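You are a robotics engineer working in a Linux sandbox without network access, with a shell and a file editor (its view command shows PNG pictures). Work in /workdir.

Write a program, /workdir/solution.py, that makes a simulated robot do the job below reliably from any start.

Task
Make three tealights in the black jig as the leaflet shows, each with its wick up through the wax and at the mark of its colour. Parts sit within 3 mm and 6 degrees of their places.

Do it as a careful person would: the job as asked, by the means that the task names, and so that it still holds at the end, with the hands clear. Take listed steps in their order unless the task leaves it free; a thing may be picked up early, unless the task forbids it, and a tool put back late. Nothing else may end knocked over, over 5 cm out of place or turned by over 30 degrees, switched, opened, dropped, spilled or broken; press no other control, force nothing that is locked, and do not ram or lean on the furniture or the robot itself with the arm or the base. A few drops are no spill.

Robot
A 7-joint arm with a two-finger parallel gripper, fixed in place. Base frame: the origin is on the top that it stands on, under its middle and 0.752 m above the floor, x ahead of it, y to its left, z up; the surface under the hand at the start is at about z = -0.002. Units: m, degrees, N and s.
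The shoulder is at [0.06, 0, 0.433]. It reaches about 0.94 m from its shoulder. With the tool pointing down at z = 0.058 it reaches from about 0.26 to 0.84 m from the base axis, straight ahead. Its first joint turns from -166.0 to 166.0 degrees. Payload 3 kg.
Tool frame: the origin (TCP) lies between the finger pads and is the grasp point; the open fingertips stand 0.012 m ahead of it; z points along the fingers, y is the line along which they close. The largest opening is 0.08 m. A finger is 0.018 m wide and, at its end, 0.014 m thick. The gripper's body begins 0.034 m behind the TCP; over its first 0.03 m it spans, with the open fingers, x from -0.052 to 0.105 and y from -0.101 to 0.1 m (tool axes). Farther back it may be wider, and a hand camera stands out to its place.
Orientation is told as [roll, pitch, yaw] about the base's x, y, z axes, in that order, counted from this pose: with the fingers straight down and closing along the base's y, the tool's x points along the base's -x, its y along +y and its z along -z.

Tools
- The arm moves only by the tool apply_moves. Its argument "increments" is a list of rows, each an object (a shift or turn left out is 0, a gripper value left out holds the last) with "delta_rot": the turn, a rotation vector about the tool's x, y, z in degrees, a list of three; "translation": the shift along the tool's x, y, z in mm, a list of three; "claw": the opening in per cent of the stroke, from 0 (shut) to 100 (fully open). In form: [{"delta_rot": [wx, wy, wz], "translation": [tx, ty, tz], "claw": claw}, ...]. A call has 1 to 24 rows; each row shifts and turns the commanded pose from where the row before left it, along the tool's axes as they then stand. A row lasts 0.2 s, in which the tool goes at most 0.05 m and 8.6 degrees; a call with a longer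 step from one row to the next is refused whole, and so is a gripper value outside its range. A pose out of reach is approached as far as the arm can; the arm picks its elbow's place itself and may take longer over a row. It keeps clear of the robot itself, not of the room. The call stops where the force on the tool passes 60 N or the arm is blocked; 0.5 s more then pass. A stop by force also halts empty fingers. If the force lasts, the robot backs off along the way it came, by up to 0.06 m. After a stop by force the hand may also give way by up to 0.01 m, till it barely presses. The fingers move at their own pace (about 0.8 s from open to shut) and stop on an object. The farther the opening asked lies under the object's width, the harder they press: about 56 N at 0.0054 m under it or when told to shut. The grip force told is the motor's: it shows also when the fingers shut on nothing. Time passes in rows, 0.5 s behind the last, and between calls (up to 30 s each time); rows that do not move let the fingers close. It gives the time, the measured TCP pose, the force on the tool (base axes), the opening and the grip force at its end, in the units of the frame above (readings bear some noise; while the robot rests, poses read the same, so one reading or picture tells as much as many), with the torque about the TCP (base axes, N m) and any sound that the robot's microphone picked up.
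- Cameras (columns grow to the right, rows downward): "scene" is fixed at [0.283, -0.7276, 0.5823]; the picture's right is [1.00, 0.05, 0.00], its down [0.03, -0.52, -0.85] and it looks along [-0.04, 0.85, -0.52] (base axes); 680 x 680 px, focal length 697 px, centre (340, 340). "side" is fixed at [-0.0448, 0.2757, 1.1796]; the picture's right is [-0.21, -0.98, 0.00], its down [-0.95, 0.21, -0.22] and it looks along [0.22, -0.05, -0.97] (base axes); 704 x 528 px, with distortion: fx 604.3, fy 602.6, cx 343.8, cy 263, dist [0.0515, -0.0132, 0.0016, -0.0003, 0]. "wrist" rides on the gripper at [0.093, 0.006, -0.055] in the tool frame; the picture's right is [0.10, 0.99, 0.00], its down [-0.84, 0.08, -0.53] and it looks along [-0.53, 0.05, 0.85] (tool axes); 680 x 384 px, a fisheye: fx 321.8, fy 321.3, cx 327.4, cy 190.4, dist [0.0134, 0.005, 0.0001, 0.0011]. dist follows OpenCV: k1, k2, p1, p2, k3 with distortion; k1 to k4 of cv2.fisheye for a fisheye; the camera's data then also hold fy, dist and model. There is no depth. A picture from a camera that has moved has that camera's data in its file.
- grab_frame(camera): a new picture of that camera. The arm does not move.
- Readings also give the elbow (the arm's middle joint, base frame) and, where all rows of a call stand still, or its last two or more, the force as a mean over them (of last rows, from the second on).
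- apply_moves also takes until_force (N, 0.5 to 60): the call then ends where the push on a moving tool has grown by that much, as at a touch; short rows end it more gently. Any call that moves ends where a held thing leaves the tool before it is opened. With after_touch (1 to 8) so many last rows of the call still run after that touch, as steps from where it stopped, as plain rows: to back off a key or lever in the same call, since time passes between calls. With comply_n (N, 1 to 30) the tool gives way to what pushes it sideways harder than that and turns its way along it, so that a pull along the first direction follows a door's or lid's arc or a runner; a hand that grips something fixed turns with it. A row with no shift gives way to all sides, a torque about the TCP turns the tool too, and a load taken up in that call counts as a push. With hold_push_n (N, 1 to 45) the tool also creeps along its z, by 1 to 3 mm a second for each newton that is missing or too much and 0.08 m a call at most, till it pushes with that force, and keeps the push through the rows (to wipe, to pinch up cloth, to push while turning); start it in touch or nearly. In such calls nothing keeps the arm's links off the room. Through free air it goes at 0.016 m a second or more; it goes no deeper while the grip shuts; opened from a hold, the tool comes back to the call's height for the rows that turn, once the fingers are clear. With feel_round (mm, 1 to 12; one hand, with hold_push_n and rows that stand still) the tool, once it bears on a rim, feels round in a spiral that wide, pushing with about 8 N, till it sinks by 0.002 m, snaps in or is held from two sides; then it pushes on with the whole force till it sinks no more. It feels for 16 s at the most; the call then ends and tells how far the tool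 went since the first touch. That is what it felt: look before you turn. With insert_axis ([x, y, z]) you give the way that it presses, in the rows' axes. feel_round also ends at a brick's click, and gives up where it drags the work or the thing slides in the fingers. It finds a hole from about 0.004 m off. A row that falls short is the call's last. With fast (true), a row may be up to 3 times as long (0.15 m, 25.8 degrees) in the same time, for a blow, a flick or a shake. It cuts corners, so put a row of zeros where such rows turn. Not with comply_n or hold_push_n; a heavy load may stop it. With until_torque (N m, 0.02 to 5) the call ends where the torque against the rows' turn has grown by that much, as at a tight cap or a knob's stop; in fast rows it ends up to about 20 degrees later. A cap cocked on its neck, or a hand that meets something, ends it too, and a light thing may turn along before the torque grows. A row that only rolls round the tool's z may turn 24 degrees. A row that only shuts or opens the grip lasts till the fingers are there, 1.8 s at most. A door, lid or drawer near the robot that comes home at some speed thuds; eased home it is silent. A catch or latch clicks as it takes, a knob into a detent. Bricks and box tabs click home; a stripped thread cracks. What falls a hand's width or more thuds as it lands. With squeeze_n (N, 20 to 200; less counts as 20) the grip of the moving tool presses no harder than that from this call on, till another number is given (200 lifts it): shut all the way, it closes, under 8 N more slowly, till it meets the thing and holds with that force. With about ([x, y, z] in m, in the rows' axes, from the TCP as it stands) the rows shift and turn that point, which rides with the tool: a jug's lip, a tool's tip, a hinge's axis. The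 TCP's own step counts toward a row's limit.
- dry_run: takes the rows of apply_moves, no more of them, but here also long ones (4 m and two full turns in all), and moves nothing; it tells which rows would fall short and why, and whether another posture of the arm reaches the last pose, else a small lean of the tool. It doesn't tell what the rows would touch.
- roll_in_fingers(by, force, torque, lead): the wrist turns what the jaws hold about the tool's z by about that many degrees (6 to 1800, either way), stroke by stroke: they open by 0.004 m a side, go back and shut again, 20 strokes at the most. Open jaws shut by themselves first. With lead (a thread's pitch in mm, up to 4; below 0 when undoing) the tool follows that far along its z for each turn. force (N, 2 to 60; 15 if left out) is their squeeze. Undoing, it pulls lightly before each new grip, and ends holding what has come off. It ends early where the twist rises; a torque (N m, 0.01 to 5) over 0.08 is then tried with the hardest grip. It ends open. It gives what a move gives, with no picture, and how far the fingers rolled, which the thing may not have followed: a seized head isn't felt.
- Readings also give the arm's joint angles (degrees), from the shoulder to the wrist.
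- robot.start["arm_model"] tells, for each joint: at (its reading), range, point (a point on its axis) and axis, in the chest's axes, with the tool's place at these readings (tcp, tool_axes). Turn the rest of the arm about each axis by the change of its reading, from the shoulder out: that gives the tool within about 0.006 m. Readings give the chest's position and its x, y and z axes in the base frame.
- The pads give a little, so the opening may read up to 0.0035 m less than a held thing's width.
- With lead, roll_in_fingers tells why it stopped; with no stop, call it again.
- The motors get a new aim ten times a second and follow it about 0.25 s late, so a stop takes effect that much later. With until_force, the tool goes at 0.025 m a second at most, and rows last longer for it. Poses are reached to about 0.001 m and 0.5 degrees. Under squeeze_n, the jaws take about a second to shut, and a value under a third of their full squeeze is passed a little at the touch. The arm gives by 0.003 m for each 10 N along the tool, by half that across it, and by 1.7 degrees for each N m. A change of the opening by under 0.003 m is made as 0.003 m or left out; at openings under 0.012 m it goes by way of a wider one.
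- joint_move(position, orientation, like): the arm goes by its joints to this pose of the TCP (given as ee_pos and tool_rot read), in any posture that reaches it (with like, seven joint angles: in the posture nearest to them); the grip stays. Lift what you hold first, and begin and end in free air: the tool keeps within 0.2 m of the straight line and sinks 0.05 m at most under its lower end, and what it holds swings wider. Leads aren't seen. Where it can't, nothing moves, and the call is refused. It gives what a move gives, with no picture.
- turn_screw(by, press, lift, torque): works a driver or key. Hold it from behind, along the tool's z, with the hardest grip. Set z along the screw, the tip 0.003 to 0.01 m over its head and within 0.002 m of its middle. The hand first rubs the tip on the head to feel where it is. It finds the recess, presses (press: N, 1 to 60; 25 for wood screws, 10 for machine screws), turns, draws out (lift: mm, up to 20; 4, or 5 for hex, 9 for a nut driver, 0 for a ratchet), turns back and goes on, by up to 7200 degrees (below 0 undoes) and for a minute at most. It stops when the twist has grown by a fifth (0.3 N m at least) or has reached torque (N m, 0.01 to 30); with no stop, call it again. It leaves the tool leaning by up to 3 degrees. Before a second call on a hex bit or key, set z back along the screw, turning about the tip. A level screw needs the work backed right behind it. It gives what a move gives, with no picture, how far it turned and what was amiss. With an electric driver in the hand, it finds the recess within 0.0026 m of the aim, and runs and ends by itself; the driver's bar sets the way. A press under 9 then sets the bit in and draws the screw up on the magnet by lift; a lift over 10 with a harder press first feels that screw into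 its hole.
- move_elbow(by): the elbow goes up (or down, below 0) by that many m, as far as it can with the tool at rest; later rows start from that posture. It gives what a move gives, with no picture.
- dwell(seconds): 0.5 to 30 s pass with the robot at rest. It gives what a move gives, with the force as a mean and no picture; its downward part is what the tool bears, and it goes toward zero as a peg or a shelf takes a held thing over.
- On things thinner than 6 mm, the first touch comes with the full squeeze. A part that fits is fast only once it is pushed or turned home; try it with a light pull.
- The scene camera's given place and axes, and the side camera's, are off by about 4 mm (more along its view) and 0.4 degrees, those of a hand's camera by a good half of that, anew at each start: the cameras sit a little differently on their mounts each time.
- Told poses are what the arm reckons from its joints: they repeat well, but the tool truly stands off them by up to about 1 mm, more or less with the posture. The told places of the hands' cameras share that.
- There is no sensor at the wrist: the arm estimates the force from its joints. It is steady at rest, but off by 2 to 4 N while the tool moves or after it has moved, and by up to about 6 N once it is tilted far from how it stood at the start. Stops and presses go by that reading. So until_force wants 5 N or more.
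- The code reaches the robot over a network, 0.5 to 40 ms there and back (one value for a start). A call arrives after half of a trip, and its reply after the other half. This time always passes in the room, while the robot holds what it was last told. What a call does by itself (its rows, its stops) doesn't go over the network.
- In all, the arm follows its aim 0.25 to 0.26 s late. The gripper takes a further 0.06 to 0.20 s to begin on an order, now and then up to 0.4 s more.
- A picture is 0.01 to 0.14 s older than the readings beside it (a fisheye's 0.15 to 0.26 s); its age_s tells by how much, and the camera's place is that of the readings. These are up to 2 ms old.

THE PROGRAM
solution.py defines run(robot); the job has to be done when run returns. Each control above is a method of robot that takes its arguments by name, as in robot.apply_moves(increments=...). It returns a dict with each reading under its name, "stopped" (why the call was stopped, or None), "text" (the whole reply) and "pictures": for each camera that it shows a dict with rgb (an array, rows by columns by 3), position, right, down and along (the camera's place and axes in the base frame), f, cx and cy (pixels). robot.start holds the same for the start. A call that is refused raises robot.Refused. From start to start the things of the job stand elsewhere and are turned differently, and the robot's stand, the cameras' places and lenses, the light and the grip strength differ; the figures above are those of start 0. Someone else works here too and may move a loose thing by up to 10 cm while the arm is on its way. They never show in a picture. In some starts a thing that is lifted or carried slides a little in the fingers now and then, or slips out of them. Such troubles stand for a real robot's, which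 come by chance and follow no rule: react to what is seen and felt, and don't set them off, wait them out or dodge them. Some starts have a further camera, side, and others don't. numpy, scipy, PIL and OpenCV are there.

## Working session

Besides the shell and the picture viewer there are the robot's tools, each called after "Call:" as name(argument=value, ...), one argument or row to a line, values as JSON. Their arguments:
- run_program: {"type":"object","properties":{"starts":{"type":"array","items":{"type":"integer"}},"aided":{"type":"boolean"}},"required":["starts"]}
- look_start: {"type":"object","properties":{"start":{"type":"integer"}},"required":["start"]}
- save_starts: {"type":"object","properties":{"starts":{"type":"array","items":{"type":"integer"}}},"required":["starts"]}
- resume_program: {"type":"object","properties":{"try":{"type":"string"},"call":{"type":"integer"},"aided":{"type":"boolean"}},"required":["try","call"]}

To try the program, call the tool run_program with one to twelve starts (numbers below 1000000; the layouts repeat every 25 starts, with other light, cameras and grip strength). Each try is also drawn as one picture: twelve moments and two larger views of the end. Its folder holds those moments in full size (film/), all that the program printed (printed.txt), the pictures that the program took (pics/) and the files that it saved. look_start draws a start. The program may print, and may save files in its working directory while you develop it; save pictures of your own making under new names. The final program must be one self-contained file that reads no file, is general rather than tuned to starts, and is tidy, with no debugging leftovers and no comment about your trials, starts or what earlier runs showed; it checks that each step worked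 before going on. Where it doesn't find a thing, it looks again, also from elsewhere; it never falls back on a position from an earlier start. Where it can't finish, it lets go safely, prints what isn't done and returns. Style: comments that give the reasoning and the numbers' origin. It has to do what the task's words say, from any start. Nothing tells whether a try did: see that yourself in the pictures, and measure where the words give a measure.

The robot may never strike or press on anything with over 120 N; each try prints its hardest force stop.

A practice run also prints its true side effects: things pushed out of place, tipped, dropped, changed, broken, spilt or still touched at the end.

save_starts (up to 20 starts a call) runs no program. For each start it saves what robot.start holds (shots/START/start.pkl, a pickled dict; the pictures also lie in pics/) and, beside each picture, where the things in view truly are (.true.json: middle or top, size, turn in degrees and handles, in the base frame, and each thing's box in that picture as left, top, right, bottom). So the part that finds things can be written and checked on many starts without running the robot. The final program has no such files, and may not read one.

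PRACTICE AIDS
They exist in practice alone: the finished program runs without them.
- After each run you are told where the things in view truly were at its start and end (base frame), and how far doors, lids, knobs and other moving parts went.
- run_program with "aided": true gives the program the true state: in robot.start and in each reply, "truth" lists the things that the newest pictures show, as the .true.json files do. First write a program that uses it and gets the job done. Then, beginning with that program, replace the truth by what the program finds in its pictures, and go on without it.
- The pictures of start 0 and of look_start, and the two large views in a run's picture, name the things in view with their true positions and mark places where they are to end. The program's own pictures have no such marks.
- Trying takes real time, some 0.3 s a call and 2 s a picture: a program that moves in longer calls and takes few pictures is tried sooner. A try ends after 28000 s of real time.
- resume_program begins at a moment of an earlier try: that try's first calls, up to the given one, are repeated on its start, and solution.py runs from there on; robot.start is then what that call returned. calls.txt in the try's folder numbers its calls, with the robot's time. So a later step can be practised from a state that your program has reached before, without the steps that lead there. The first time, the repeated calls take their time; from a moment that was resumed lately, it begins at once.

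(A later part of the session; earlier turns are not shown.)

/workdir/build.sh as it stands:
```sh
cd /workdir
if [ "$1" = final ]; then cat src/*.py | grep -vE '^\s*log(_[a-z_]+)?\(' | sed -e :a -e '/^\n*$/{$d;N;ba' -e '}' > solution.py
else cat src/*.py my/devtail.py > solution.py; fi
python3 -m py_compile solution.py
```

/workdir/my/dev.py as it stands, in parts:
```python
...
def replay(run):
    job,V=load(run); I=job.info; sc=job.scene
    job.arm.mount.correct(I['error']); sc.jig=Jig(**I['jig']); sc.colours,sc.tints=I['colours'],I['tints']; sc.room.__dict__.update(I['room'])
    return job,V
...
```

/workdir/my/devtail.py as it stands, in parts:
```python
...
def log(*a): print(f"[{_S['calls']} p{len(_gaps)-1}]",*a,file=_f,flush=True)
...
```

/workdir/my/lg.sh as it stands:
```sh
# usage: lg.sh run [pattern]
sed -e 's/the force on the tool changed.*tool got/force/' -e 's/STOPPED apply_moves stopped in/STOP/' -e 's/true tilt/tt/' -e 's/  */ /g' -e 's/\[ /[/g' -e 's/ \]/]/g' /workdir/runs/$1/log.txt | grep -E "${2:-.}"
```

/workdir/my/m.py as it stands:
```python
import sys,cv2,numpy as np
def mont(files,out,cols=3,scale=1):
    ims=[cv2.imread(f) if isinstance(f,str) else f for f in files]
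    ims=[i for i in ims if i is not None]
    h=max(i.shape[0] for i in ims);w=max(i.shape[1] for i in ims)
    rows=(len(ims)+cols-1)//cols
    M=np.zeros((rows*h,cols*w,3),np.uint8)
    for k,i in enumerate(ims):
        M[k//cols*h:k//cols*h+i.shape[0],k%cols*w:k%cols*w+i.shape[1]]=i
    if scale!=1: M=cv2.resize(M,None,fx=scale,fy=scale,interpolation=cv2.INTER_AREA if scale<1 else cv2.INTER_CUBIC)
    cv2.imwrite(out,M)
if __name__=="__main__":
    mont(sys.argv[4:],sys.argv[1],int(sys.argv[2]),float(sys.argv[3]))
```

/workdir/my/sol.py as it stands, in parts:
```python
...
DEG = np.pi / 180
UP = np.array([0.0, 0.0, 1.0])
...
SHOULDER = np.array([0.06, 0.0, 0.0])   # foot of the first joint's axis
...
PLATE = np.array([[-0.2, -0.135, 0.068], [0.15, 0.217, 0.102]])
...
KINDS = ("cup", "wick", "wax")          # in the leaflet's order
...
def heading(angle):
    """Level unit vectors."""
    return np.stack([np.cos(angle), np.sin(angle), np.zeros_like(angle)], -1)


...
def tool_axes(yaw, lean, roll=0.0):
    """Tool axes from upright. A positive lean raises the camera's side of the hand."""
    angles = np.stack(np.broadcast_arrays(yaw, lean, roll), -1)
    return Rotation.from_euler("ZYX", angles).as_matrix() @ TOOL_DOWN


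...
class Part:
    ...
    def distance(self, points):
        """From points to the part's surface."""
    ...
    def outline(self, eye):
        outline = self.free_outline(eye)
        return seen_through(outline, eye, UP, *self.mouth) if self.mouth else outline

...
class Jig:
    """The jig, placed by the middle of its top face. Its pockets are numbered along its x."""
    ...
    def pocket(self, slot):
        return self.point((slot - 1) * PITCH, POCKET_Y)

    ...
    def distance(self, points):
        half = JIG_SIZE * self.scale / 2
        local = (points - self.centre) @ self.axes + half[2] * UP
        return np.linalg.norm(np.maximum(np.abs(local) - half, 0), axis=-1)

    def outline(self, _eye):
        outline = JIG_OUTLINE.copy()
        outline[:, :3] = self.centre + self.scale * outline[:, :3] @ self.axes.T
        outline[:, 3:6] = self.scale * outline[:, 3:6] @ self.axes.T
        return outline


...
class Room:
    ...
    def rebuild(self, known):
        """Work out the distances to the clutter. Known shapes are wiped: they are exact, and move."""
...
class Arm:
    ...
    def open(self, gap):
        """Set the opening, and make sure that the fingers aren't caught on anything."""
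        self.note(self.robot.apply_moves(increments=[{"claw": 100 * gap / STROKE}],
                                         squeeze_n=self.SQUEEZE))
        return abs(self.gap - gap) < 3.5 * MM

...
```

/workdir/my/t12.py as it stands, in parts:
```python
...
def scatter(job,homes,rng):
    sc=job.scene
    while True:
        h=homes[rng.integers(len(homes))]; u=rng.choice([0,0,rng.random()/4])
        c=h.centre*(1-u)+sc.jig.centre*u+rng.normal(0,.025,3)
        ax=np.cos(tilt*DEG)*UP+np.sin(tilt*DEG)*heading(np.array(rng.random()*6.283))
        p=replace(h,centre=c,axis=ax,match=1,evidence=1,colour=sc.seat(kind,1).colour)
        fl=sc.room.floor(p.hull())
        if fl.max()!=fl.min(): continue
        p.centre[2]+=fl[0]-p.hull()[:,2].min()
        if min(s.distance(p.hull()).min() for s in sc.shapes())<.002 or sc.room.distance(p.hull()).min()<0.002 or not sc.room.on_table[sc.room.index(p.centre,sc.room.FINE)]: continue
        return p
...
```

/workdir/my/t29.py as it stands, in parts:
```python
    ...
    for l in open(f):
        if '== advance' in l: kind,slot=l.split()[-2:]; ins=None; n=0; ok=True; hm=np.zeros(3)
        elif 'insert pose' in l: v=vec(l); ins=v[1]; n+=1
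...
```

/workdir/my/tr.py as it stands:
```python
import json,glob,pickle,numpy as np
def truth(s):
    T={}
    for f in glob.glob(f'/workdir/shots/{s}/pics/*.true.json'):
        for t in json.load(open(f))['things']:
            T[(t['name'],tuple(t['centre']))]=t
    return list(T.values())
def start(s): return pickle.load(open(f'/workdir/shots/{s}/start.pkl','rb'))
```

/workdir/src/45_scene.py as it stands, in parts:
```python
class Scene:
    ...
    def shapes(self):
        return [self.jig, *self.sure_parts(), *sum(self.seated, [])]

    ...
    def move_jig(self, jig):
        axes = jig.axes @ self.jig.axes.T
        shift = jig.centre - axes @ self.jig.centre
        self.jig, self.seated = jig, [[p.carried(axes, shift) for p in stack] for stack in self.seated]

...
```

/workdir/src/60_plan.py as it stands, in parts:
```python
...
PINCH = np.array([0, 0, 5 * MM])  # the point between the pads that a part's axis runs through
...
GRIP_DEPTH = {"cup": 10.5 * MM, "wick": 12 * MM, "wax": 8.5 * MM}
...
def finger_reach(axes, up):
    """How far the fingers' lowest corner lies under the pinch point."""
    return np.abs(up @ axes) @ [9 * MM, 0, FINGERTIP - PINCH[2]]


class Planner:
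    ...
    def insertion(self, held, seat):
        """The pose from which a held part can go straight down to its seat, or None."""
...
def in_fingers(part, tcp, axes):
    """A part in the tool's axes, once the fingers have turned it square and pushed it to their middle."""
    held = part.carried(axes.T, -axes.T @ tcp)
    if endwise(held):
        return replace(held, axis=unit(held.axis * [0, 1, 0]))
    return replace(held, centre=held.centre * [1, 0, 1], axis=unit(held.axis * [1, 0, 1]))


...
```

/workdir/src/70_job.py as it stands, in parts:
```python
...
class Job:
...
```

```bash
cd /workdir/my && cat > t30.py <<'EOF'
from dev import *
runs=sorted(glob.glob('/workdir/runs/02[459]_*')); seen=set(); bad=n=0
for r in runs:
    run=os.path.basename(r); s=int(run.split('start')[1])%25
    if s in seen: continue
    seen.add(s); job,V=replay(run); sc,pl=job.scene,job.planner; J=sc.jig; sc.room.rebuild(sc.shapes())
    rng=np.random.default_rng([s,int(sys.argv[1])]); k=0
    for _ in range(200):
        if k>=5: break
        jig=Jig(J.centre+.1*np.sqrt(rng.random())*heading(np.array(rng.random()*6.283)),J.yaw+rng.normal(0,.15),J.scale)
        pts=jig.outline(None)[:,:3]
        f=ndimage.map_coordinates(sc.room.field,((pts-SHOULDER+[1.1,1.1,0])/.01).T,order=1)
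        if f.min()<.005 or np.all((pts>PLATE[0])[:,:2]&(pts<PLATE[1])[:,:2],1).any(): continue
        k+=1; sc.jig=jig; out=[]
        for lv,kind in enumerate(KINDS):
            for slot in range(3):
                sc.seated=[[],[],[]]
                for o in range(3):
                    for kk in KINDS[:lv+(o<slot)]: sc.seated[o].append(sc.seat(kk,o))
                seat=sc.seat(kind,slot); ok=False
                for lean in (0,15,-15,30,-30,37.5,-45):
                    axes=tool_axes(0,lean*DEG); pinch=seat.top+(finger_reach(axes,UP)-GRIP_DEPTH[kind])*UP
                    if pl.insertion(in_fingers(seat,pinch-axes@PINCH,axes),seat): ok=True; break
                if not ok: out.append((kind,slot))
        n+=1; bad+=bool(out)
        if out: print(run,jig.centre,round(jig.yaw/DEG),'field',f.min().round(3),[(np.linalg.norm((jig.pocket(o)-SHOULDER)[:2]).round(3).item(),sc.room.distance(jig.pocket(o)[None]).round(3).item()) for o in range(3)],out,flush=True)
print(bad,'/',n)
EOF
timeout 570 python3 t30.py 1
```

```text
0 / 120
```

```bash
cd /workdir/my && sed -i 's/rng.normal(0,.025,3)/rng.normal(0,float(os.environ.get("SD",.025)),3)/' t12.py && (SD=.06 timeout 560 python3 t12.py cup 0 5 2 > o1.txt 2>&1 &) ; sleep 5; SD=.06 timeout 560 python3 t12.py wick 0 5 2 > o2.txt 2>&1; sleep 5; cat o1.txt o2.txt
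```

```text
017_start23 1 [ 0.163 -0.126  0.008] dir 0 room 56 shape 106 ['NOGRIP']
cup 0.0 124 / 125 1.4s each
012_start2 0 [0.18  0.891 0.016] dir 0 room 119 shape 200 ['NOGRIP']
wick 0.0 124 / 125 1.6s each
```

```bash
cd /workdir && python3 - <<'EOF'
import glob,re,numpy as np
for f in sorted(glob.glob('runs/02[134579]*/log.txt')):
    for l in open(f):
        m=re.search(r'held moved \[(.*?)\] (\S+)',l)
        if m and (np.linalg.norm(np.array(m[1].split(),float))>2 or abs(float(m[2]))>3) and not ('116' in f or '123' in f): print(f[5:17],re.sub(' +',' ',l.strip())[:130])
EOF
cat >> my/devtail.py <<'EOF'

SHIFT=1
if SHIFT:
    _rg=np.random.default_rng(); _pk1=Job.pick; _ck=Job.check; _n=[0]
    def _shift(self,tag):
        sc=self.scene; J=sc.jig
        for _ in range(50):
            jig=Jig(J.centre+_rg.choice([.015,.04,.07,.1])*heading(np.array(_rg.random()*6.283)),J.yaw+_rg.normal(0,.12),J.scale)
            if sc.room.distance(jig.outline(None)[:,:3]).min()>0.003: break
        log('SHIFT',tag,(jig.centre-J.centre)*1e3,(jig.yaw-J.yaw)/DEG); sc.move_jig(jig)
    def _p1(self,part,seat):
        _pk1(self,part,seat); _n[0]+=1
        if _n[0] in (1,3,5,7,9): _shift(self,'pick')
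    def _c1(self,slot):
        if _n[0] in (2,6,8) and _n[-1]!=-_n[0]: _n.append(-_n[0]); _shift(self,'check')
        _ck(self,slot)
    Job.pick=_p1; Job.check=_c1
EOF
sh build.sh
```

```text
021_start104 [119 p41] held moved [0. 0. 3.7] -0.2 cup [ 268.4 -148.5 70.5] tilt 0.0 m0.41 ev38
021_start104 [224 p71] held moved [3.6 0. 2.3] -13.2 wick [ 265.1 -150.2 82.3] tilt 13.5 m0.50 ev10
021_start107 [284 p95] held moved [ 1.9 -0. 1.1] -7.1 wick [240.6 366.1 74.9] tilt 7.0 m0.71 ev28
021_start110 [103 p44] held moved [ 0.5 -0.4 2.4] -0.1 cup [369.9 369.4 73.4] tilt 0.1 m0.61 ev38
023_start118 [142 p56] held moved [0.2 0.1 4.1] -1.2 cup [291.3 393. 72.3] tilt 1.1 m0.54 ev46
024_start108 [102 p45] held moved [-0.5 -0. 4.2] 0.6 cup [328. 63.1 70. ] tilt 0.8 m0.69 ev52
024_start108 [150 p59] held moved [-0.7 0. 3.7] 1.6 cup [369.4 2.8 70.7] tilt 1.4 m0.68 ev41
024_start114 [369 p114] held moved [3.1 0. 1.7] 2.4 yellow wax [255. 119.6 75.7] tilt 2.4 m0.87 ev44
025_start100 [180 p66] held moved [-0.2 -0. 2.2] -5.0 cup [189.4 220.7 80.8] tilt 4.9 m0.88 ev20
025_start205 [327 p108] held moved [ 0.1 0.2 -0.8] 7.4 red wax [381. 190.9 76.9] tilt 7.5 m0.60 ev26
025_start206 [103 p44] held moved [0.3 0.2 2. ] -0.7 cup [319.3 626.4 61.4] tilt 0.4 m0.58 ev29
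025_start210 [108 p45] held moved [-0.3 -0.2 3.6] -1.2 cup [369.8 368.9 73.4] tilt 1.0 m0.64 ev47
029_start212 [171 p65] held moved [ 0.3 -0.1 2.8] -0.1 cup [322.3 220.5 77.4] tilt 0.4 m0.66 ev36
029_start214 [406 p129] held moved [ 0.1 -0. -0.3] -7.0 green wax [185.4 149.7 79.7] tilt 7.0 m0.79 ev53
029_start218 [171 p65] held moved [-1.2 0.2 5.5] -0.9 cup [352.1 361.4 72.1] tilt 0.7 m0.62 ev38
029_start223 [173 p62] held moved [ 1.6 -0. 3.5] 0.1 cup [283.7 -53.9 70. ] tilt 0.2 m0.85 ev53
```

Call:
run_program(
  starts=[1,8,13,14,16,20],
  aided=true,
)

```text
start 1: the program ran to its end; ended at 1116 s after 811 calls; force stops 0; side effects: none; picture: runs/031_start1/film.png
truly, at the start (base frame, m): wicking jig middle [0.43, 0.297, 0.012], turned -30.0 degrees; steel candle cup middle [0.541, 0.449, 0.023], turned -154.0 degrees; waxed wick middle [0.506, 0.487, 0.02], turned -46.0 degrees; red wax blank middle [0.774, 0.361, 0.021], turned 104.0 degrees; steel candle cup middle [0.687, 0.558, 0.023], turned 7.0 degrees; waxed wick middle [0.687, 0.383, 0.031], turned 76.0 degrees; yellow wax blank middle [0.294, 0.065, 0.021], turned -1.0 degrees; steel candle cup middle [0.349, 0.127, 0.023], turned 86.0 degrees; waxed wick middle [0.658, 0.317, 0.031], turned -24.0 degrees; green wax blank middle [0.252, -0.061, 0.021], turned -91.0 degrees; mould half middle [0.193, 0.412, 0.05], turned 105.0 degrees; cup and wick board middle [0.686, 0.458, 0.005], turned -133.0 degrees; wax blank board middle [0.326, 0.022, 0.005], turned -129.0 degrees
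truly, at the end (base frame, m): wicking jig middle [0.43, 0.297, 0.012], turned -30.0 degrees; steel candle cup middle [0.374, 0.339, 0.027], turned -20.0 degrees; waxed wick middle [0.433, 0.304, 0.036], turned -46.0 degrees; red wax blank middle [0.374, 0.339, 0.027], turned -2.0 degrees; steel candle cup middle [0.494, 0.269, 0.027], turned 169.0 degrees; waxed wick middle [0.375, 0.339, 0.036], turned 62.0 degrees; yellow wax blank middle [0.434, 0.305, 0.027], turned 29.0 degrees; steel candle cup middle [0.434, 0.304, 0.027], turned 102.0 degrees; waxed wick middle [0.493, 0.27, 0.036], turned -22.0 degrees; green wax blank middle [0.494, 0.27, 0.027], turned -47.0 degrees; mould half middle [0.193, 0.412, 0.05], turned 105.0 degrees; wax blank board middle [0.326, 0.022, 0.005], turned -129.0 degrees
Pocket 1: the jig has been moved.
Pocket 2: the pocket wasn't in view.
Pocket 3: the jig has been moved.
Pocket 2: the pocket wasn't in view.
Pocket 2: the pocket wasn't in view.
Pocket 3: no wick was found that can be gripped.
Pocket 1: the jig has been moved.
Pocket 2: the jig is lost.
Pocket 2: the jig is lost.
Pocket 2: the jig is lost.
Pocket 2: the pocket wasn't in view.
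Pocket 3: the jig has been moved.
All three tealights are made.

start 8: the program ran to its end; ended at 714 s after 570 calls; force stops 0; side effects: none; picture: runs/031_start8/film.png
truly, at the start (base frame, m): wicking jig middle [0.363, -0.002, 0.004], turned -56.0 degrees; steel candle cup middle [0.582, 0.332, 0.015], turned 42.0 degrees; waxed wick middle [0.455, 0.248, 0.023], turned -110.0 degrees; red wax blank middle [0.274, -0.119, 0.013], turned -70.0 degrees; steel candle cup middle [0.728, 0.235, 0.015], turned -31.0 degrees; waxed wick middle [0.551, 0.252, 0.023], turned -154.0 degrees; yellow wax blank middle [0.566, 0.169, 0.013], turned -104.0 degrees; steel candle cup middle [0.267, -0.193, 0.015], turned -129.0 degrees; waxed wick middle [0.572, 0.209, 0.023], turned -39.0 degrees; green wax blank middle [0.183, -0.223, 0.013], turned 56.0 degrees; yellow t-shirt middle [0.64, -0.143, 0.037], its own corners (two of the hem, then the upper outer ends) [[0.589, -0.05, -0.007], [0.602, -0.083, -0.007], [0.539, -0.114, 0.022], [0.549, -0.104, -0.005]], the middle of its top edge [0.672, -0.196, 0.07], 12% lying open; cup and wick board middle [0.561, 0.218, -0.003], turned -131.0 degrees; mould half middle [0.837, 0.131, 0.045], turned -59.0 degrees
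truly, at the end (base frame, m): wicking jig middle [0.363, -0.002, 0.004], turned -56.0 degrees; steel candle cup middle [0.329, 0.063, 0.019], turned 85.0 degrees; waxed wick middle [0.409, -0.058, 0.029], turned -156.0 degrees; red wax blank middle [0.329, 0.063, 0.02], turned 15.0 degrees; steel candle cup middle [0.41, -0.058, 0.019], turned -4.0 degrees; waxed wick middle [0.37, 0.002, 0.029], turned -170.0 degrees; yellow wax blank middle [0.369, 0.002, 0.02], turned -134.0 degrees; steel candle cup middle [0.37, 0.002, 0.019], turned -69.0 degrees; waxed wick middle [0.329, 0.063, 0.029], turned 2.0 degrees; green wax blank middle [0.409, -0.058, 0.02], turned 71.0 degrees; yellow t-shirt middle [0.64, -0.143, 0.037], its own corners (two of the hem, then the upper outer ends) [[0.589, -0.05, -0.007], [0.602, -0.083, -0.007], [0.539, -0.114, 0.022], [0.549, -0.104, -0.005]], the middle of its top edge [0.672, -0.196, 0.07], 12% lying open; cup and wick board middle [0.561, 0.218, -0.003], turned -131.0 degrees
Pocket 1: the jig has been moved.
Pocket 2: the pocket wasn't in view.
Pocket 3: the jig has been moved.
Pocket 2: the jig has been moved.
Pocket 3: the pocket wasn't in view.
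Pocket 1: the jig has been moved.
Pocket 2: the jig is lost.
Pocket 3: the jig has been moved.
All three tealights are made.

start 13: the program ran to its end; ended at 2141 s after 1413 calls; force stops 0; side effects: none; picture: runs/031_start13/film.png
truly, at the start (base frame, m): wicking jig middle [0.467, 0.112, 0.005], turned 90.0 degrees; steel candle cup middle [0.632, 0.384, 0.004], turned -64.0 degrees; waxed wick middle [0.565, 0.303, 0.012], turned 178.0 degrees; red wax blank middle [0.764, 0.121, 0.013], turned -8.0 degrees; steel candle cup middle [0.257, -0.056, 0.015], turned 19.0 degrees; waxed wick middle [0.769, 0.251, 0.023], turned -59.0 degrees; yellow wax blank middle [0.353, -0.22, 0.013], turned 176.0 degrees; steel candle cup middle [0.787, 0.351, 0.015], turned 21.0 degrees; waxed wick middle [0.697, 0.174, 0.023], turned 55.0 degrees; green wax blank middle [0.352, -0.064, 0.013], turned -107.0 degrees
truly, at the end (base frame, m): wicking jig middle [0.467, 0.112, 0.005], turned 90.0 degrees; steel candle cup middle [0.458, 0.112, 0.02], turned 48.0 degrees; waxed wick middle [0.458, 0.184, 0.029], turned -90.0 degrees; red wax blank middle [0.473, 0.347, 0.002], turned 12.0 degrees; steel candle cup middle [0.458, 0.185, 0.02], turned 152.0 degrees; waxed wick middle [0.458, 0.111, 0.029], turned 1.0 degrees; yellow wax blank middle [0.458, 0.111, 0.021], turned 52.0 degrees; steel candle cup middle [0.459, 0.039, 0.02], turned -138.0 degrees; waxed wick middle [0.465, 0.038, 0.026], turned -115.0 degrees; green wax blank middle [0.458, 0.185, 0.021], turned 74.0 degrees; mould half middle [0.65, 0.05, 0.044], turned -18.0 degrees; wax blank board middle [0.307, -0.102, -0.003], turned -133.0 degrees
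Pocket 1: the jig has been moved.
Pocket 2: the pocket wasn't in view.
Pocket 2: the cup has been moved.
Pocket 2: the jig has been moved.
Pocket 1: the jig has been moved.
Pocket 2: the pocket wasn't in view.
Pocket 2: the jig has been moved.
Pocket 2: the pocket wasn't in view.
Pocket 2: the jig has been moved.
Pocket 1: no wick was found that can be gripped.
Pocket 1: no wick was found that can be gripped.
Pocket 1: no wick was found that can be gripped.
Pocket 1: no wick was found that can be gripped.
Pocket 1: no wick was found that can be gripped.
Not done: the wick of the red tealight, the wax of the red tealight.

start 14: the program ran to its end; ended at 744 s after 551 calls; force stops 0; side effects: none; picture: runs/031_start14/film.png
truly, at the start (base frame, m): wicking jig middle [0.258, 0.126, 0.007], turned 154.0 degrees; steel candle cup middle [0.264, 0.36, 0.017], turned -9.0 degrees; waxed wick middle [0.188, 0.371, 0.014], turned -87.0 degrees; red wax blank middle [0.434, 0.5, 0.016], turned -55.0 degrees; steel candle cup middle [0.171, -0.204, 0.017], turned -97.0 degrees; waxed wick middle [0.382, 0.436, 0.026], turned 127.0 degrees; yellow wax blank middle [0.26, -0.097, 0.016], turned -17.0 degrees; steel candle cup middle [0.338, -0.213, 0.017], turned -49.0 degrees; waxed wick middle [0.416, 0.309, 0.026], turned -142.0 degrees; green wax blank middle [0.339, 0.463, 0.016], turned -2.0 degrees; cup and wick board middle [0.34, 0.406, -0.001], turned -91.0 degrees; mould half middle [0.627, 0.356, 0.044], turned 46.0 degrees; mould half middle [0.068, 0.554, 0.044], turned 61.0 degrees; yellow t-shirt middle [0.58, 0.133, 0.039], its own corners (two of the hem, then the upper outer ends) [[0.487, 0.186, -0.005], [0.516, 0.165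, -0.005], [0.479, 0.105, 0.024], [0.482, 0.119, -0.003]], the middle of its top edge [0.635, 0.105, 0.072], 12% lying open
truly, at the end (base frame, m): wicking jig middle [0.258, 0.126, 0.007], turned 154.0 degrees; steel candle cup middle [0.254, 0.119, 0.022], turned -30.0 degrees; red wax blank middle [0.32, 0.087, 0.023], turned -145.0 degrees; steel candle cup middle [0.32, 0.087, 0.022], turned -51.0 degrees; waxed wick middle [0.255, 0.12, 0.032], turned 127.0 degrees; yellow wax blank middle [0.254, 0.12, 0.023], turned 44.0 degrees; steel candle cup middle [0.187, 0.15, 0.022], turned 122.0 degrees; waxed wick middle [0.32, 0.088, 0.032], turned 129.0 degrees; green wax blank middle [0.187, 0.15, 0.023], turned -48.0 degrees; yellow t-shirt middle [0.58, 0.133, 0.039], its own corners (two of the hem, then the upper outer ends) [[0.487, 0.186, -0.005], [0.516, 0.165, -0.005], [0.479, 0.105, 0.024], [0.482, 0.119, -0.003]], the middle of its top edge [0.635, 0.105, 0.072], 12% lying open; cup and wick board middle [0.34, 0.406, -0.001], turned -91.0 degrees; mould half middle [0.627, 0.356, 0.044], turned 46.0 degrees
Pocket 1: the jig has been moved.
Pocket 2: the pocket wasn't in view.
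Pocket 3: the jig has been moved.
Pocket 2: the jig has been moved.
Pocket 3: the pocket wasn't in view.
Pocket 1: the jig has been moved.
Pocket 2: the pocket wasn't in view.
Pocket 3: the jig has been moved.
All three tealights are made.

start 16: the program ran to its end; ended at 1236 s after 869 calls; force stops 0; side effects: none; picture: runs/031_start16/film.png
truly, at the start (base frame, m): wicking jig middle [0.183, -0.221, 0.008], turned 133.0 degrees; steel candle cup middle [0.352, 0.06, 0.019], turned -81.0 degrees; waxed wick middle [0.27, 0.063, 0.016], turned 82.0 degrees; red wax blank middle [-0.082, -0.312, 0.017], turned -169.0 degrees; steel candle cup middle [0.146, -0.337, 0.019], turned 102.0 degrees; waxed wick middle [0.477, 0.039, 0.026], turned -158.0 degrees; yellow wax blank middle [0.562, -0.042, 0.017], turned -77.0 degrees; steel candle cup middle [0.404, -0.049, 0.019], turned -87.0 degrees; waxed wick middle [0.428, -0.132, 0.026], turned -87.0 degrees; green wax blank middle [-0.06, -0.445, 0.017], turned -112.0 degrees; yellow t-shirt middle [0.461, -0.347, 0.042], its own corners (two of the hem, then the upper outer ends) [[0.425, -0.247, -0.002], [0.433, -0.282, -0.002], [0.366, -0.303, 0.027], [0.377, -0.295, 0.0]], the middle of its top edge [0.485, -0.405, 0.075], 12% lying open; cup and wick board middle [0.459, -0.015, 0.002], turned -139.0 degrees; tealight leaflet middle [0.136, -0.623, 0.129], turned -135.0 degrees; wax blank board middle [-0.007, -0.348, 0.002], turned -130.0 degrees
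truly, at the end (base frame, m): wicking jig middle [0.183, -0.222, 0.008], turned 133.0 degrees; steel candle cup middle [0.13, -0.177, 0.023], turned -74.0 degrees; red wax blank middle [0.224, -0.277, 0.023], turned -169.0 degrees; steel candle cup middle [0.224, -0.277, 0.023], turned -135.0 degrees; waxed wick middle [0.224, -0.277, 0.032], turned 171.0 degrees; yellow wax blank middle [0.177, -0.227, 0.023], turned -158.0 degrees; steel candle cup middle [0.177, -0.227, 0.023], turned -147.0 degrees; waxed wick middle [0.177, -0.227, 0.032], turned -135.0 degrees; green wax blank middle [0.13, -0.177, 0.023], turned -128.0 degrees; yellow t-shirt middle [0.461, -0.347, 0.042], its own corners (two of the hem, then the upper outer ends) [[0.425, -0.247, -0.002], [0.433, -0.282, -0.002], [0.366, -0.303, 0.027], [0.377, -0.295, 0.0]], the middle of its top edge [0.485, -0.405, 0.075], 12% lying open; tealight leaflet middle [0.136, -0.623, 0.129], turned -135.0 degrees; wax blank board middle [-0.007, -0.348, 0.002], turned -130.0 degrees
Pocket 1: the jig has been moved.
Pocket 2: the pocket wasn't in view.
Pocket 3: the jig has been moved.
Pocket 3: the pocket wasn't in view.
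Pocket 3: the jig has been moved.
Pocket 1: the pocket wasn't in view.
Pocket 1: the pocket wasn't in view.
Pocket 1: the pocket wasn't in view.
Pocket 1: the jig has been moved.
All three tealights are made.

start 20: the program ran to its end; ended at 1200 s after 890 calls; force stops 0; side effects: none; picture: runs/031_start20/film.png
truly, at the start (base frame, m): wicking jig middle [0.299, 0.349, 0.002], turned 3.0 degrees; steel candle cup middle [0.215, 0.019, 0.012], turned 99.0 degrees; waxed wick middle [0.101, 0.548, 0.009], turned -40.0 degrees; red wax blank middle [0.352, 0.774, 0.011], turned 98.0 degrees; steel candle cup middle [0.34, 0.573, 0.002], turned -167.0 degrees; waxed wick middle [0.23, 0.767, 0.02], turned 125.0 degrees; yellow wax blank middle [0.171, 0.718, 0.011], turned 56.0 degrees; steel candle cup middle [0.361, 0.135, 0.012], turned -160.0 degrees; waxed wick middle [0.283, 0.706, 0.02], turned -69.0 degrees; green wax blank middle [0.211, 0.197, 0.011], turned 69.0 degrees
truly, at the end (base frame, m): wicking jig middle [0.299, 0.349, 0.002], turned 3.0 degrees; steel candle cup middle [0.298, 0.356, 0.016], turned 157.0 degrees; waxed wick middle [0.364, 0.36, 0.025], turned 179.0 degrees; red wax blank middle [0.233, 0.353, 0.017], turned -37.0 degrees; steel candle cup middle [0.364, 0.36, 0.016], turned -121.0 degrees; waxed wick middle [0.298, 0.356, 0.025], turned 101.0 degrees; yellow wax blank middle [0.298, 0.356, 0.017], turned -49.0 degrees; steel candle cup middle [0.233, 0.353, 0.016], turned 117.0 degrees; waxed wick middle [0.233, 0.353, 0.025], turned -68.0 degrees; green wax blank middle [0.364, 0.36, 0.017], turned -122.0 degrees; wax blank board middle [0.262, 0.106, -0.004], turned -88.0 degrees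; tealight leaflet middle [0.531, 0.084, 0.123], turned -88.0 degrees; yellow t-shirt middle [0.519, 0.465, 0.036], its own corners (two of the hem, then the upper outer ends) [[0.42, 0.503, -0.008], [0.452, 0.486, -0.008], [0.423, 0.422, 0.021], [0.424, 0.435, -0.006]], the middle of its top edge [0.578, 0.445, 0.069], 12% lying open
Pocket 1: the jig has been moved.
Pocket 2: the pocket wasn't in view.
Pocket 3: the jig has been moved.
Pocket 3: the cup has been moved.
Pocket 3: the jig has been moved.
Pocket 1: the pocket wasn't in view.
Pocket 1: the pocket wasn't in view.
Pocket 1: the pocket wasn't in view.
Pocket 1: the jig has been moved.
All three tealights are made.
```

```bash
cd /workdir && for r in 031_start13 031_start1 031_start16 031_start20; do echo "## $r"; sh my/lg.sh $r 'advance|TROUBLE|SHIFT|stage|SOUND|STOPPED|down.*False' | sed 's/stage pose.*/stage/; s/TROUBLE //; s/== advance/=/' | cut -c1-90 | awk '{printf "%s | ",$0}'; echo; done
```

```text
## 031_start13
[83 p39] = cup 0 | [101 p44] SHIFT pick [13.3 7. 0.] 5.164252334720891 | [113 p48] the jig has been moved | [119 p51] = cup 0 | [141 p57] = cup 1 | [162 p65] stage | [167 p65] SHIFT check [1. 15. 0.] 0.5490428226942273 | [182 p71] the pocket wasn't in view | [191 p74] = cup 1 | [201 p78] the cup has been moved | [201 p78] = cup 1 | [217 p83] SHIFT pick [-35.2 18.9 0.] 9.391825764990234 | [227 p87] the jig has been moved | [234 p90] = cup 1 | [255 p96] = cup 2 | [287 p107] = wick 0 | [302 p112] SHIFT pick [-6.8 39.4 0.] -8.115166110443946 | [314 p116] the jig has been moved | [321 p119] = wick 0 | [329 p121] down 0.0 [0.4 0.5 -0.1] False | [340 p125] = wick 1 | [366 p132] down 0.0 [0.3 -0.2 2.2] False | [369 p133] SHIFT check [60. -36. 0.] 10.526790431274867 | [383 p139] the pocket wasn't in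 view | [392 p142] = cup 1 | [493 p171] SHIFT pick [-35.8 -17.9 0.] 10.947137935251094 | [501 p175] the jig has been moved | [508 p178] = wick 1 | [508 p178] stage | [534 p185] down 29.0 [1.1 -0.1 13.1] False | [541 p188] down 29.0 [0.1 0.3 13.2] False | [548 p191] down 29.0 [1.9 0.4 12.9] False | [550 p192] stage | [555 p192] SHIFT check [45.7 89. 0.] -5.548431768383084 | [569 p198] the pocket wasn't in view | [579 p201] = cup 1 | [600 p206] SHIFT pick [-84. 54.3 0.] 3.519386536672904 | [611 p210] the jig has been moved | [619 p213] = wick 1 | [619 p213] stage | [647 p220] down 29.0 [1. -0.1 12.8] False | [654 p223] down 29.0 [0.4 0.2 13.4] False | [661 p226] down 29.0 [2.5 0.2 13.3] False | [663 p227] stage | [675 p230] = wick 2 | [699 p237] down 0.0 [0.2 0.2 1.3] False | [709 p241] = wax 0 | [767 p257] = cup 0 | [767 p257] stage | [832 p275] = wick 0 | [1089 p357] no wick was found that can be gripped | [1099 p360] = wick 0 | [1294 p421] no wick was found that can be gripped | [1302 p424] = wick 0 | [1302 p424] no wick was found that can be gripped | [1310 p427] = wick 0 | [1310 p427] no wick was found that can be gripped | [1317 p430] = wick 0 | [1317 p430] no wick was found that can be gripped | [1317 p430] = wax 1 | [1360 p441] = wax 2 | 
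## 031_start1
[81 p38] = cup 0 | [95 p43] SHIFT pick [-31.6 24.6 0.] 4.215158406531944 | [105 p47] the jig has been moved | [112 p50] = cup 0 | [130 p56] = cup 1 | [155 p64] SHIFT check [-53.4 45.3 0.] -4.397739844388602 | [169 p70] the pocket wasn't in view | [175 p73] = cup 2 | [190 p78] SHIFT pick [-15. 0.6 0.] -16.979159451871034 | [200 p82] the jig has been moved | [206 p85] = cup 2 | [226 p91] = wick 0 | [260 p102] = wick 1 | [274 p107] SHIFT pick [60.1 -36. 0.] -0.4415573745808999 | [299 p116] the pocket wasn't in view | [305 p119] = wick 1 | [330 p127] SHIFT check [16.3 68.1 0.] 3.918730812165466 | [350 p136] the pocket wasn't in view | [357 p139] = wick 2 | [559 p214] no wick was found that can be gripped | [571 p217] = wax 0 | [586 p222] SHIFT pick [-14.1 -5.2 0.] -6.859484020485776 | [595 p226] the jig has been moved | [603 p229] = wax 0 | [621 p235] = wax 1 | [647 p243] SHIFT check [99.4 10.7 0.] 1.5098295730049525 | [667 p252] the jig is lost | [687 p261] the jig is lost | [707 p270] the jig is lost | [727 p279] the pocket wasn't in view | [735 p282] = wax 2 | [751 p287] SHIFT pick [63.8 -28.9 0.] 3.554368723333567 | [763 p291] the jig has been moved | [769 p294] = wax 2 | 
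## 031_start16
[78 p35] = cup 0 | [92 p40] SHIFT pick [-13.2 -7.1 0.] -1.2490573981766024 | [103 p44] the jig has been moved | [109 p47] = cup 0 | [128 p53] = cup 1 | [156 p61] SHIFT check [-24.8 -31.4 0.] 7.490528139754635 | [172 p67] the pocket wasn't in view | [179 p70] = cup 2 | [202 p75] SHIFT pick [25.6 30.7 0.] 2.123628424470253 | [210 p79] the jig has been moved | [219 p82] = cup 2 | [242 p88] = cup 2 | [312 p107] down 0.0 [0.2 0.1 8.9] False | [322 p110] down 0.0 [-0.7 -0.6 8.7] False | [341 p117] the pocket wasn't in view | [352 p120] = cup 2 | [403 p139] SHIFT pick [-13.2 -7.2 0.] 0.9552358157232503 | [411 p143] the jig has been moved | [418 p146] = cup 2 | [437 p152] = wick 0 | [463 p159] down 0.0 [0.8 -1.2 0.1] False | [466 p160] SHIFT check [-37.8 -13. 0.] 4.4337776875399735 | [482 p166] the pocket wasn't in view | [496 p171] SHIFT pick [-98.4 17.9 0.] 1.070749669607133 | [510 p177] the pocket wasn't in view | [517 p180] = cup 0 | [517 p180] stage | [579 p195] down 0.0 [0.6 -0.6 0.6] False | [582 p196] SHIFT check [-31.2 -95. 0.] 1.113179969718561 | [599 p202] the pocket wasn't in view | [606 p205] = wick 0 | [623 p210] SHIFT pick [-65.9 23.7 0.] 6.171402287806555 | [633 p214] the jig has been moved | [642 p217] = wick 0 | [662 p223] = wick 1 | [696 p234] = wick 2 | [730 p245] = wax 0 | [765 p256] = wax 1 | [804 p267] = wax 2 | 
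## 031_start20
[84 p39] = cup 0 | [103 p44] SHIFT pick [-77.7 63. 0.] -3.7576623045698563 | [118 p51] the jig has been moved | [124 p54] = cup 0 | [145 p60] = cup 1 | [177 p68] SHIFT check [-14.5 -3.9 0.] 4.111220109014255 | [192 p74] the pocket wasn't in view | [198 p77] = cup 2 | [215 p82] SHIFT pick [-74.4 -66.9 0.] -2.971238214296886 | [227 p86] the jig has been moved | [233 p89] = cup 2 | [255 p96] = cup 2 | [309 p112] down 0.0 [0.2 0.3 9.2] False | [319 p115] down 0.0 [-0.1 -0.4 8.7] False | [329 p118] down 0.0 [-0.8 -0.2 8.8] False | [331 p119] stage | [345 p122] = cup 2 | [355 p126] the cup has been moved | [355 p126] = cup 2 | [370 p131] SHIFT pick [-15. -0.6 0.] 5.955476817329996 | [380 p135] the jig has been moved | [386 p138] = cup 2 | [407 p144] = wick 0 | [434 p152] SHIFT check [-14.4 4.1 0.] -10.564736965624379 | [448 p158] the pocket wasn't in view | [463 p163] SHIFT pick [-95.1 31.1 0.] -2.3571556089165804 | [475 p169] the pocket wasn't in view | [481 p172] = cup 0 | [481 p172] stage | [526 p186] down 0.0 [-0.5 0.1 0.5] False | [529 p187] SHIFT check [-27.5 -29. 0.] 5.292741795045746 | [551 p196] the pocket wasn't in view | [557 p199] = wick 0 | [571 p204] SHIFT pick [-46.8 -52. 0.] -0.5605069407443133 | [581 p208] the jig has been moved | [587 p211] = wick 0 | [595 p213] down 0.0 [-0.6 0.1 2.3] False | [605 p217] = wick 1 | [627 p224] down 0.0 [0.6 -0.3 0.9] False | [652 p233] = cup 1 | [652 p233] stage | [693 p244] = wick 1 | [725 p255] = wick 2 | [760 p266] = wax 0 | [797 p277] = wax 1 | [830 p288] = wax 2 | 
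```

```bash
cd /workdir && sh my/lg.sh 031_start16 '^\[(20[2-9]|2[1-4][0-9]) ' | grep -E 'SHIFT|sight jig|check|TROUBLE' | cut -c1-150; echo; sh my/lg.sh 031_start1 '^\[(27[4-9]|2[89][0-9]|3[0-5][0-9]) ' | grep -E 'SHIFT|sight jig|check|TROUBLE' | cut -c1-150;  echo; sh my/lg.sh 031_start13 '^\[(36[9]|3[7-9][0-9]) ' | grep -E 'SHIFT|sight jig|check|TROUBLE' | cut -c1-150; python3 - <<'EOF'
import glob,re,numpy as np
M=[];D=[]
for f in sorted(glob.glob('runs/02[134579]*/log.txt')):
    for l in open(f):
        m=re.search(r'sight jig \[(.*?)\] (\S+)',l)
        if m: M.append(float(m[2])); D.append(np.linalg.norm(np.array(m[1].split(),float)))
print(len(M),np.percentile(M,[0,.2,1,5,50]),np.percentile(D,[50,95,99,100]))
EOF
grep -h '] jig' runs/02[134579]*/log.txt | awk -F']' '{print $3}' | awk '{print $2}' | sort -n | sed -n '1p;2p;3p;30p'
```

```text
[202 p75] SHIFT pick [25.6 30.7 0.] 2.123628424470253
[204 p76] sight jig [-0.2 -0.1 0.] 0.02
[210 p79] TROUBLE the jig has been moved
[219 p82] check 2 off [0.4 -0.1 0.2] cup [279.6 -224.7 22.1] tilt 0.2 m0.02 ev-28 ERR [55.6 52.3 -0.9] tt 0
[223 p83] sight jig [-0.5 0.1 0.5] 0.64
[225 p84] sight jig [-0.2 0.5 0.3] 0.62
[242 p88] check 2 off [-0.1 -0.4 -1.4] cup [279.2 -224.6 20.2] tilt 0.6 m0.12 ev-17 ERR [-1.8 3.4 12.2] tt 0

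[274 p107] SHIFT pick [60.1 -36. 0.] -0.4415573745808999
[276 p108] sight jig [-0.2 0.6 0.4] 0.56
[278 p109] sight jig [0.2 1. 0.7] 0.55
[299 p116] TROUBLE the pocket wasn't in view
[305 p119] check 1 off [0.2 0.1 0.4] cup [434.4 303.7 26.] tilt 0.2 m0.90 ev84 ERR [0.4 -0.3 -1.] tt 0
[305 p119] check 1 off [-0.2 -0.2 -0.2] wick [434.1 303.4 34.3] tilt 0.2 m0.00 ev-10 ERR [59.1 -34.6 -1.7] tt 0
[321 p125] sight jig [-0.8 -0.3 0.8] 0.86
[323 p126] sight jig [-0.3 0.4 0.5] 0.86
[330 p127] SHIFT check [16.3 68.1 0.] 3.918730812165466
[350 p136] TROUBLE the pocket wasn't in view
[357 p139] check 1 off [0.2 0.1 0.3] cup [434.6 304.2 26.] tilt 0.1 m0.90 ev84 ERR [0.6 0.2 -1.] tt 0
[357 p139] check 1 off [-0.3 -0.1 -0.3] wick [434.3 304.1 34.3] tilt 0.6 m0.67 ev18 ERR [0.3 0.1 -1.7] tt 0

[369 p133] SHIFT check [60. -36. 0.] 10.526790431274867
[383 p139] TROUBLE the pocket wasn't in view
[392 p142] check 1 off [-0.1 0.5 -0.2] cup [539.7 113.2 18.7] tilt 0.5 m0.05 ev-27 ERR [80.7 1.2 -1.3] tt 0
[392 p142] check 1 off [0.2 0.4 -0.1] wick [539.9 113.1 28.2] tilt 0.2 m0.01 ev-10 ERR [81.9 1.1 -0.8] tt 0
891 [0.67 0.69 0.75 0.79 0.86] [0.73484692 1.53297097 2.17484547 2.73678644]
0.806207146596025
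0.8088843599328948
0.8220964344905167
0.8754242946403962
```

```bash
cd /workdir && wc -l src/*.py && cat build.sh && cat my/devtail.py
```

```text
   99 src/00_head.py
  156 src/10_view.py
  261 src/20_shapes.py
  256 src/30_find.py
  146 src/40_room.py
  163 src/45_scene.py
  119 src/50_arm.py
  316 src/60_plan.py
  383 src/70_job.py
 1899 total
cd /workdir
if [ "$1" = final ]; then cat src/*.py | grep -vE '^\s*log(_[a-z_]+)?\(' | sed -e :a -e '/^\n*$/{$d;N;ba' -e '}' > solution.py
else cat src/*.py my/devtail.py > solution.py; fi
python3 -m py_compile solution.py

import time as _time, traceback as _tb, pickle as _pk
_f=open('log.txt','w')
np.set_printoptions(linewidth=200,suppress=True,precision=1)
_S=dict(truth=[],calls=0,clock=0,force=None)
def log(*a): print(f"[{_S['calls']} p{len(_gaps)-1}]",*a,file=_f,flush=True)
_gaps=[];_truths=[];_rec=[]
_NAME={'cup':'candle cup','wick':'waxed wick','wax':'wax blank','jig':'wicking jig'}
def _true(kind,c):
    T=[t for t in _S['truth'] if t['name'].endswith(_NAME[kind])]
    if not T: return ''
    t=min(T,key=lambda t:np.linalg.norm(t['centre']-c))
    return f"ERR {(c-t['centre'])*1e3} true tilt {t['tilt']}"
def log_part(tag,p):
    log(tag,p.colour,p.kind,p.centre*1e3,f"tilt {p.tilt/DEG:.1f} m{p.match:.2f} ev{p.evidence*1e3:.0f}",_true(p.kind,p.centre))
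    _rec.append((tag,len(_gaps)-1,dict(p.__dict__)))
def log_held(view,before,now):
    _rec.append(('heldbefore',len(_gaps)-1,dict(before.__dict__)))
    log_part(f"held moved {view.tool.T@(now.centre-before.centre)*1e3} {np.degrees(view.tool.T@np.cross(before.axis,now.axis))[1]:.1f}",now)
def log_pose(tag,p,pose):
    if p: log_part(tag,p)
    if pose: log(tag,'pose',pose.tcp*1e3,Rotation.from_matrix(pose.axes@TOOL_DOWN).as_euler('ZYX',degrees=True),np.degrees(pose.joints).round(),f'cost {pose.cost:.2f}')
def _near(kind,c): return min([t for t in _S['truth'] if t['name'].endswith(_NAME[kind])],key=lambda t:np.linalg.norm(t['centre']-c),default=None)
def log_true_held(job,tag):
    t=_near(job.planner.held.kind,job.arm.tcp)
    if t: log('   inhand',tag,job.planner.held.kind,job.arm.axes.T@(t['centre']-job.arm.tcp)*1e3,'tt',t['tilt'],'clock',_S['clock'])
def log_look(job,tag,kind,slot):
    if _S['truth']: job.arm.look(); log_true_held(job,'release')
_look=Arm.look
def _l(self):
    v=_look(self); v.number=len(_gaps); _gaps.append(self.gap); _truths.append(_S['truth']); return v
Arm.look=_l
_update=Scene.update
def _u(self,views,centre,reach):
    k=_update(self,views,centre,reach)
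    log('update',centre*1e3,reach,[v.number for v in views][-3:])
    for p in k[:14]: log_part(f'    b{self.belief(p)*1e3:.0f}',p)
    return k
Scene.update=_u
class _Spy:
    def __init__(s,r): s._r=r; s.start=r.start; s.Refused=r.Refused
    def __getattr__(s,n):
        def call(**k):
            try: r=getattr(s._r,n)(**k)
            except s.Refused as e: log('REFUSED',n,e,k if n=='joint_move' else ''); raise
            _S['calls']+=1; _S['clock']=r.get('clock',_S['clock'])
            if _S['calls']>1600: raise RuntimeError('dev abort calls')
            if n=='grab_frame': _S['truth']=r.get('truth',[])
            if r.get('stopped'): log('STOPPED',n,r['stopped'],r.get('contact_force'))
            for key in r:
                if 'sound' in key or 'hear' in key: log('SOUND',key,r[key])
            return r
        return call
_adv=Job.advance; _tries={}
def _a(self,slot):
    k=slot,len(self.scene.seated[slot]); _tries[k]=_tries.get(k,0)+1
    if _tries[k]>10: raise RuntimeError('dev abort')
    return _adv(self,slot)
Job.advance=_a
_init=Job.__init__
def _i(self,robot): _init(self,robot); _S['job']=self
Job.__init__=_i
_run=run
def run(robot):
    t=_time.process_time()
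    try: _run(_Spy(robot))
    except Exception: log(_tb.format_exc()); print('CRASH',_tb.format_exc()[-200:])
    log('cpu',_time.process_time()-t)
    d=dict(robot.start); d['pictures']={'wrist':{k:v for k,v in d['pictures']['wrist'].items() if k!='rgb'}}
    sc=_S['job'].scene
    _pk.dump(dict(gaps=_gaps,start=d,truths=_truths,rec=_rec,error=_S['job'].arm.mount.error,jig=sc.jig and sc.jig.__dict__,colours=sc.colours,tints=sc.tints,
        room={k:v for k,v in sc.room.__dict__.items() if k!='field'}),open('info.pkl','wb'))
FLIP=0
if FLIP:
    _loc=Job.locate; _fl=Counter()
    def _lo(self,seat):
        p=_loc(self,seat)
        if seat.kind=='wax' and _fl[seat.colour]<2:
            _fl[seat.colour]+=1; log_part('FLIP',p); p.axis=-p.axis
        return p
    Job.locate=_lo
MESS=0
if MESS:
    _rng=np.random.default_rng(); _pk0=Job.pick; _done=Counter()
    _ga=Planner.grips_across; _force=[None,0]
    def _g(self,part,skew,leeway):
        f=_force[0]
        if part.standing or f is None or (f=='S' and abs(skew)>(30 if part.kind=='wick' else 10)*DEG): yield from _ga(self,part,skew,leeway)
    Planner.grips_across=_g
    def _pick(self,part,seat):
        key=(part.kind,tuple(np.round(seat.centre[:2]*20)))
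        _force[0]=None
        if not part.standing and _done[key]<9:
            _done[key]=9; _force[0]='ES'[_force[1]%2]; _force[1]+=1; log('FORCE',_force[0])
        _pk0(self,part,seat)
        _done[key]+=1
        if _done[key]>(3 if part.kind=='wick' else 1): return
        if _rng.random()>MESS*(2 if part.kind=='wick' else .7): return
        arm=self.arm; d=_rng.normal(0,10,2)
        lean=Rotation.from_matrix(arm.axes@TOOL_DOWN).as_euler('ZYX',degrees=True)[1]
        arm.rise(.03)
        for a in (70,60,50,40,30,0):
            a=max(0,a-max(lean,0)); ax=arm.axes@turn(np.array([0,a*DEG,0])); q=self.planner.pose(arm.tcp,ax,arm.joints)
            if q and self.planner.hand_clearance(arm.tcp[None],ax[None],.06).min()>.02 and self.planner.forearm_clearance(q.joints[None])[0]>.02: break
        log('MESS',part.kind,a,d)
        rows=[{'delta_rot':[0,a/10,0]}]*10+[{'translation':[0,d[1],0],'claw':100*(arm.gap+.012)/STROKE}]*3
        arm.note(arm.robot.apply_moves(increments=rows)); arm.open(part.width+.015); arm.shut()
        arm.note(arm.robot.apply_moves(increments=[{'delta_rot':[0,-a/10,0]}]*10)); self.feel_grip()
    Job.pick=_pick

SHIFT=1
if SHIFT:
    _rg=np.random.default_rng(); _pk1=Job.pick; _ck=Job.check; _n=[0]
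    def _shift(self,tag):
        sc=self.scene; J=sc.jig
        for _ in range(50):
            jig=Jig(J.centre+_rg.choice([.015,.04,.07,.1])*heading(np.array(_rg.random()*6.283)),J.yaw+_rg.normal(0,.12),J.scale)
            if sc.room.distance(jig.outline(None)[:,:3]).min()>0.003: break
        log('SHIFT',tag,(jig.centre-J.centre)*1e3,(jig.yaw-J.yaw)/DEG); sc.move_jig(jig)
    def _p1(self,part,seat):
        _pk1(self,part,seat); _n[0]+=1
        if _n[0] in (1,3,5,7,9): _shift(self,'pick')
    def _c1(self,slot):
        if _n[0] in (2,6,8) and _n[-1]!=-_n[0]: _n.append(-_n[0]); _shift(self,'check')
        _ck(self,slot)
    Job.pick=_p1; Job.check=_c1
```

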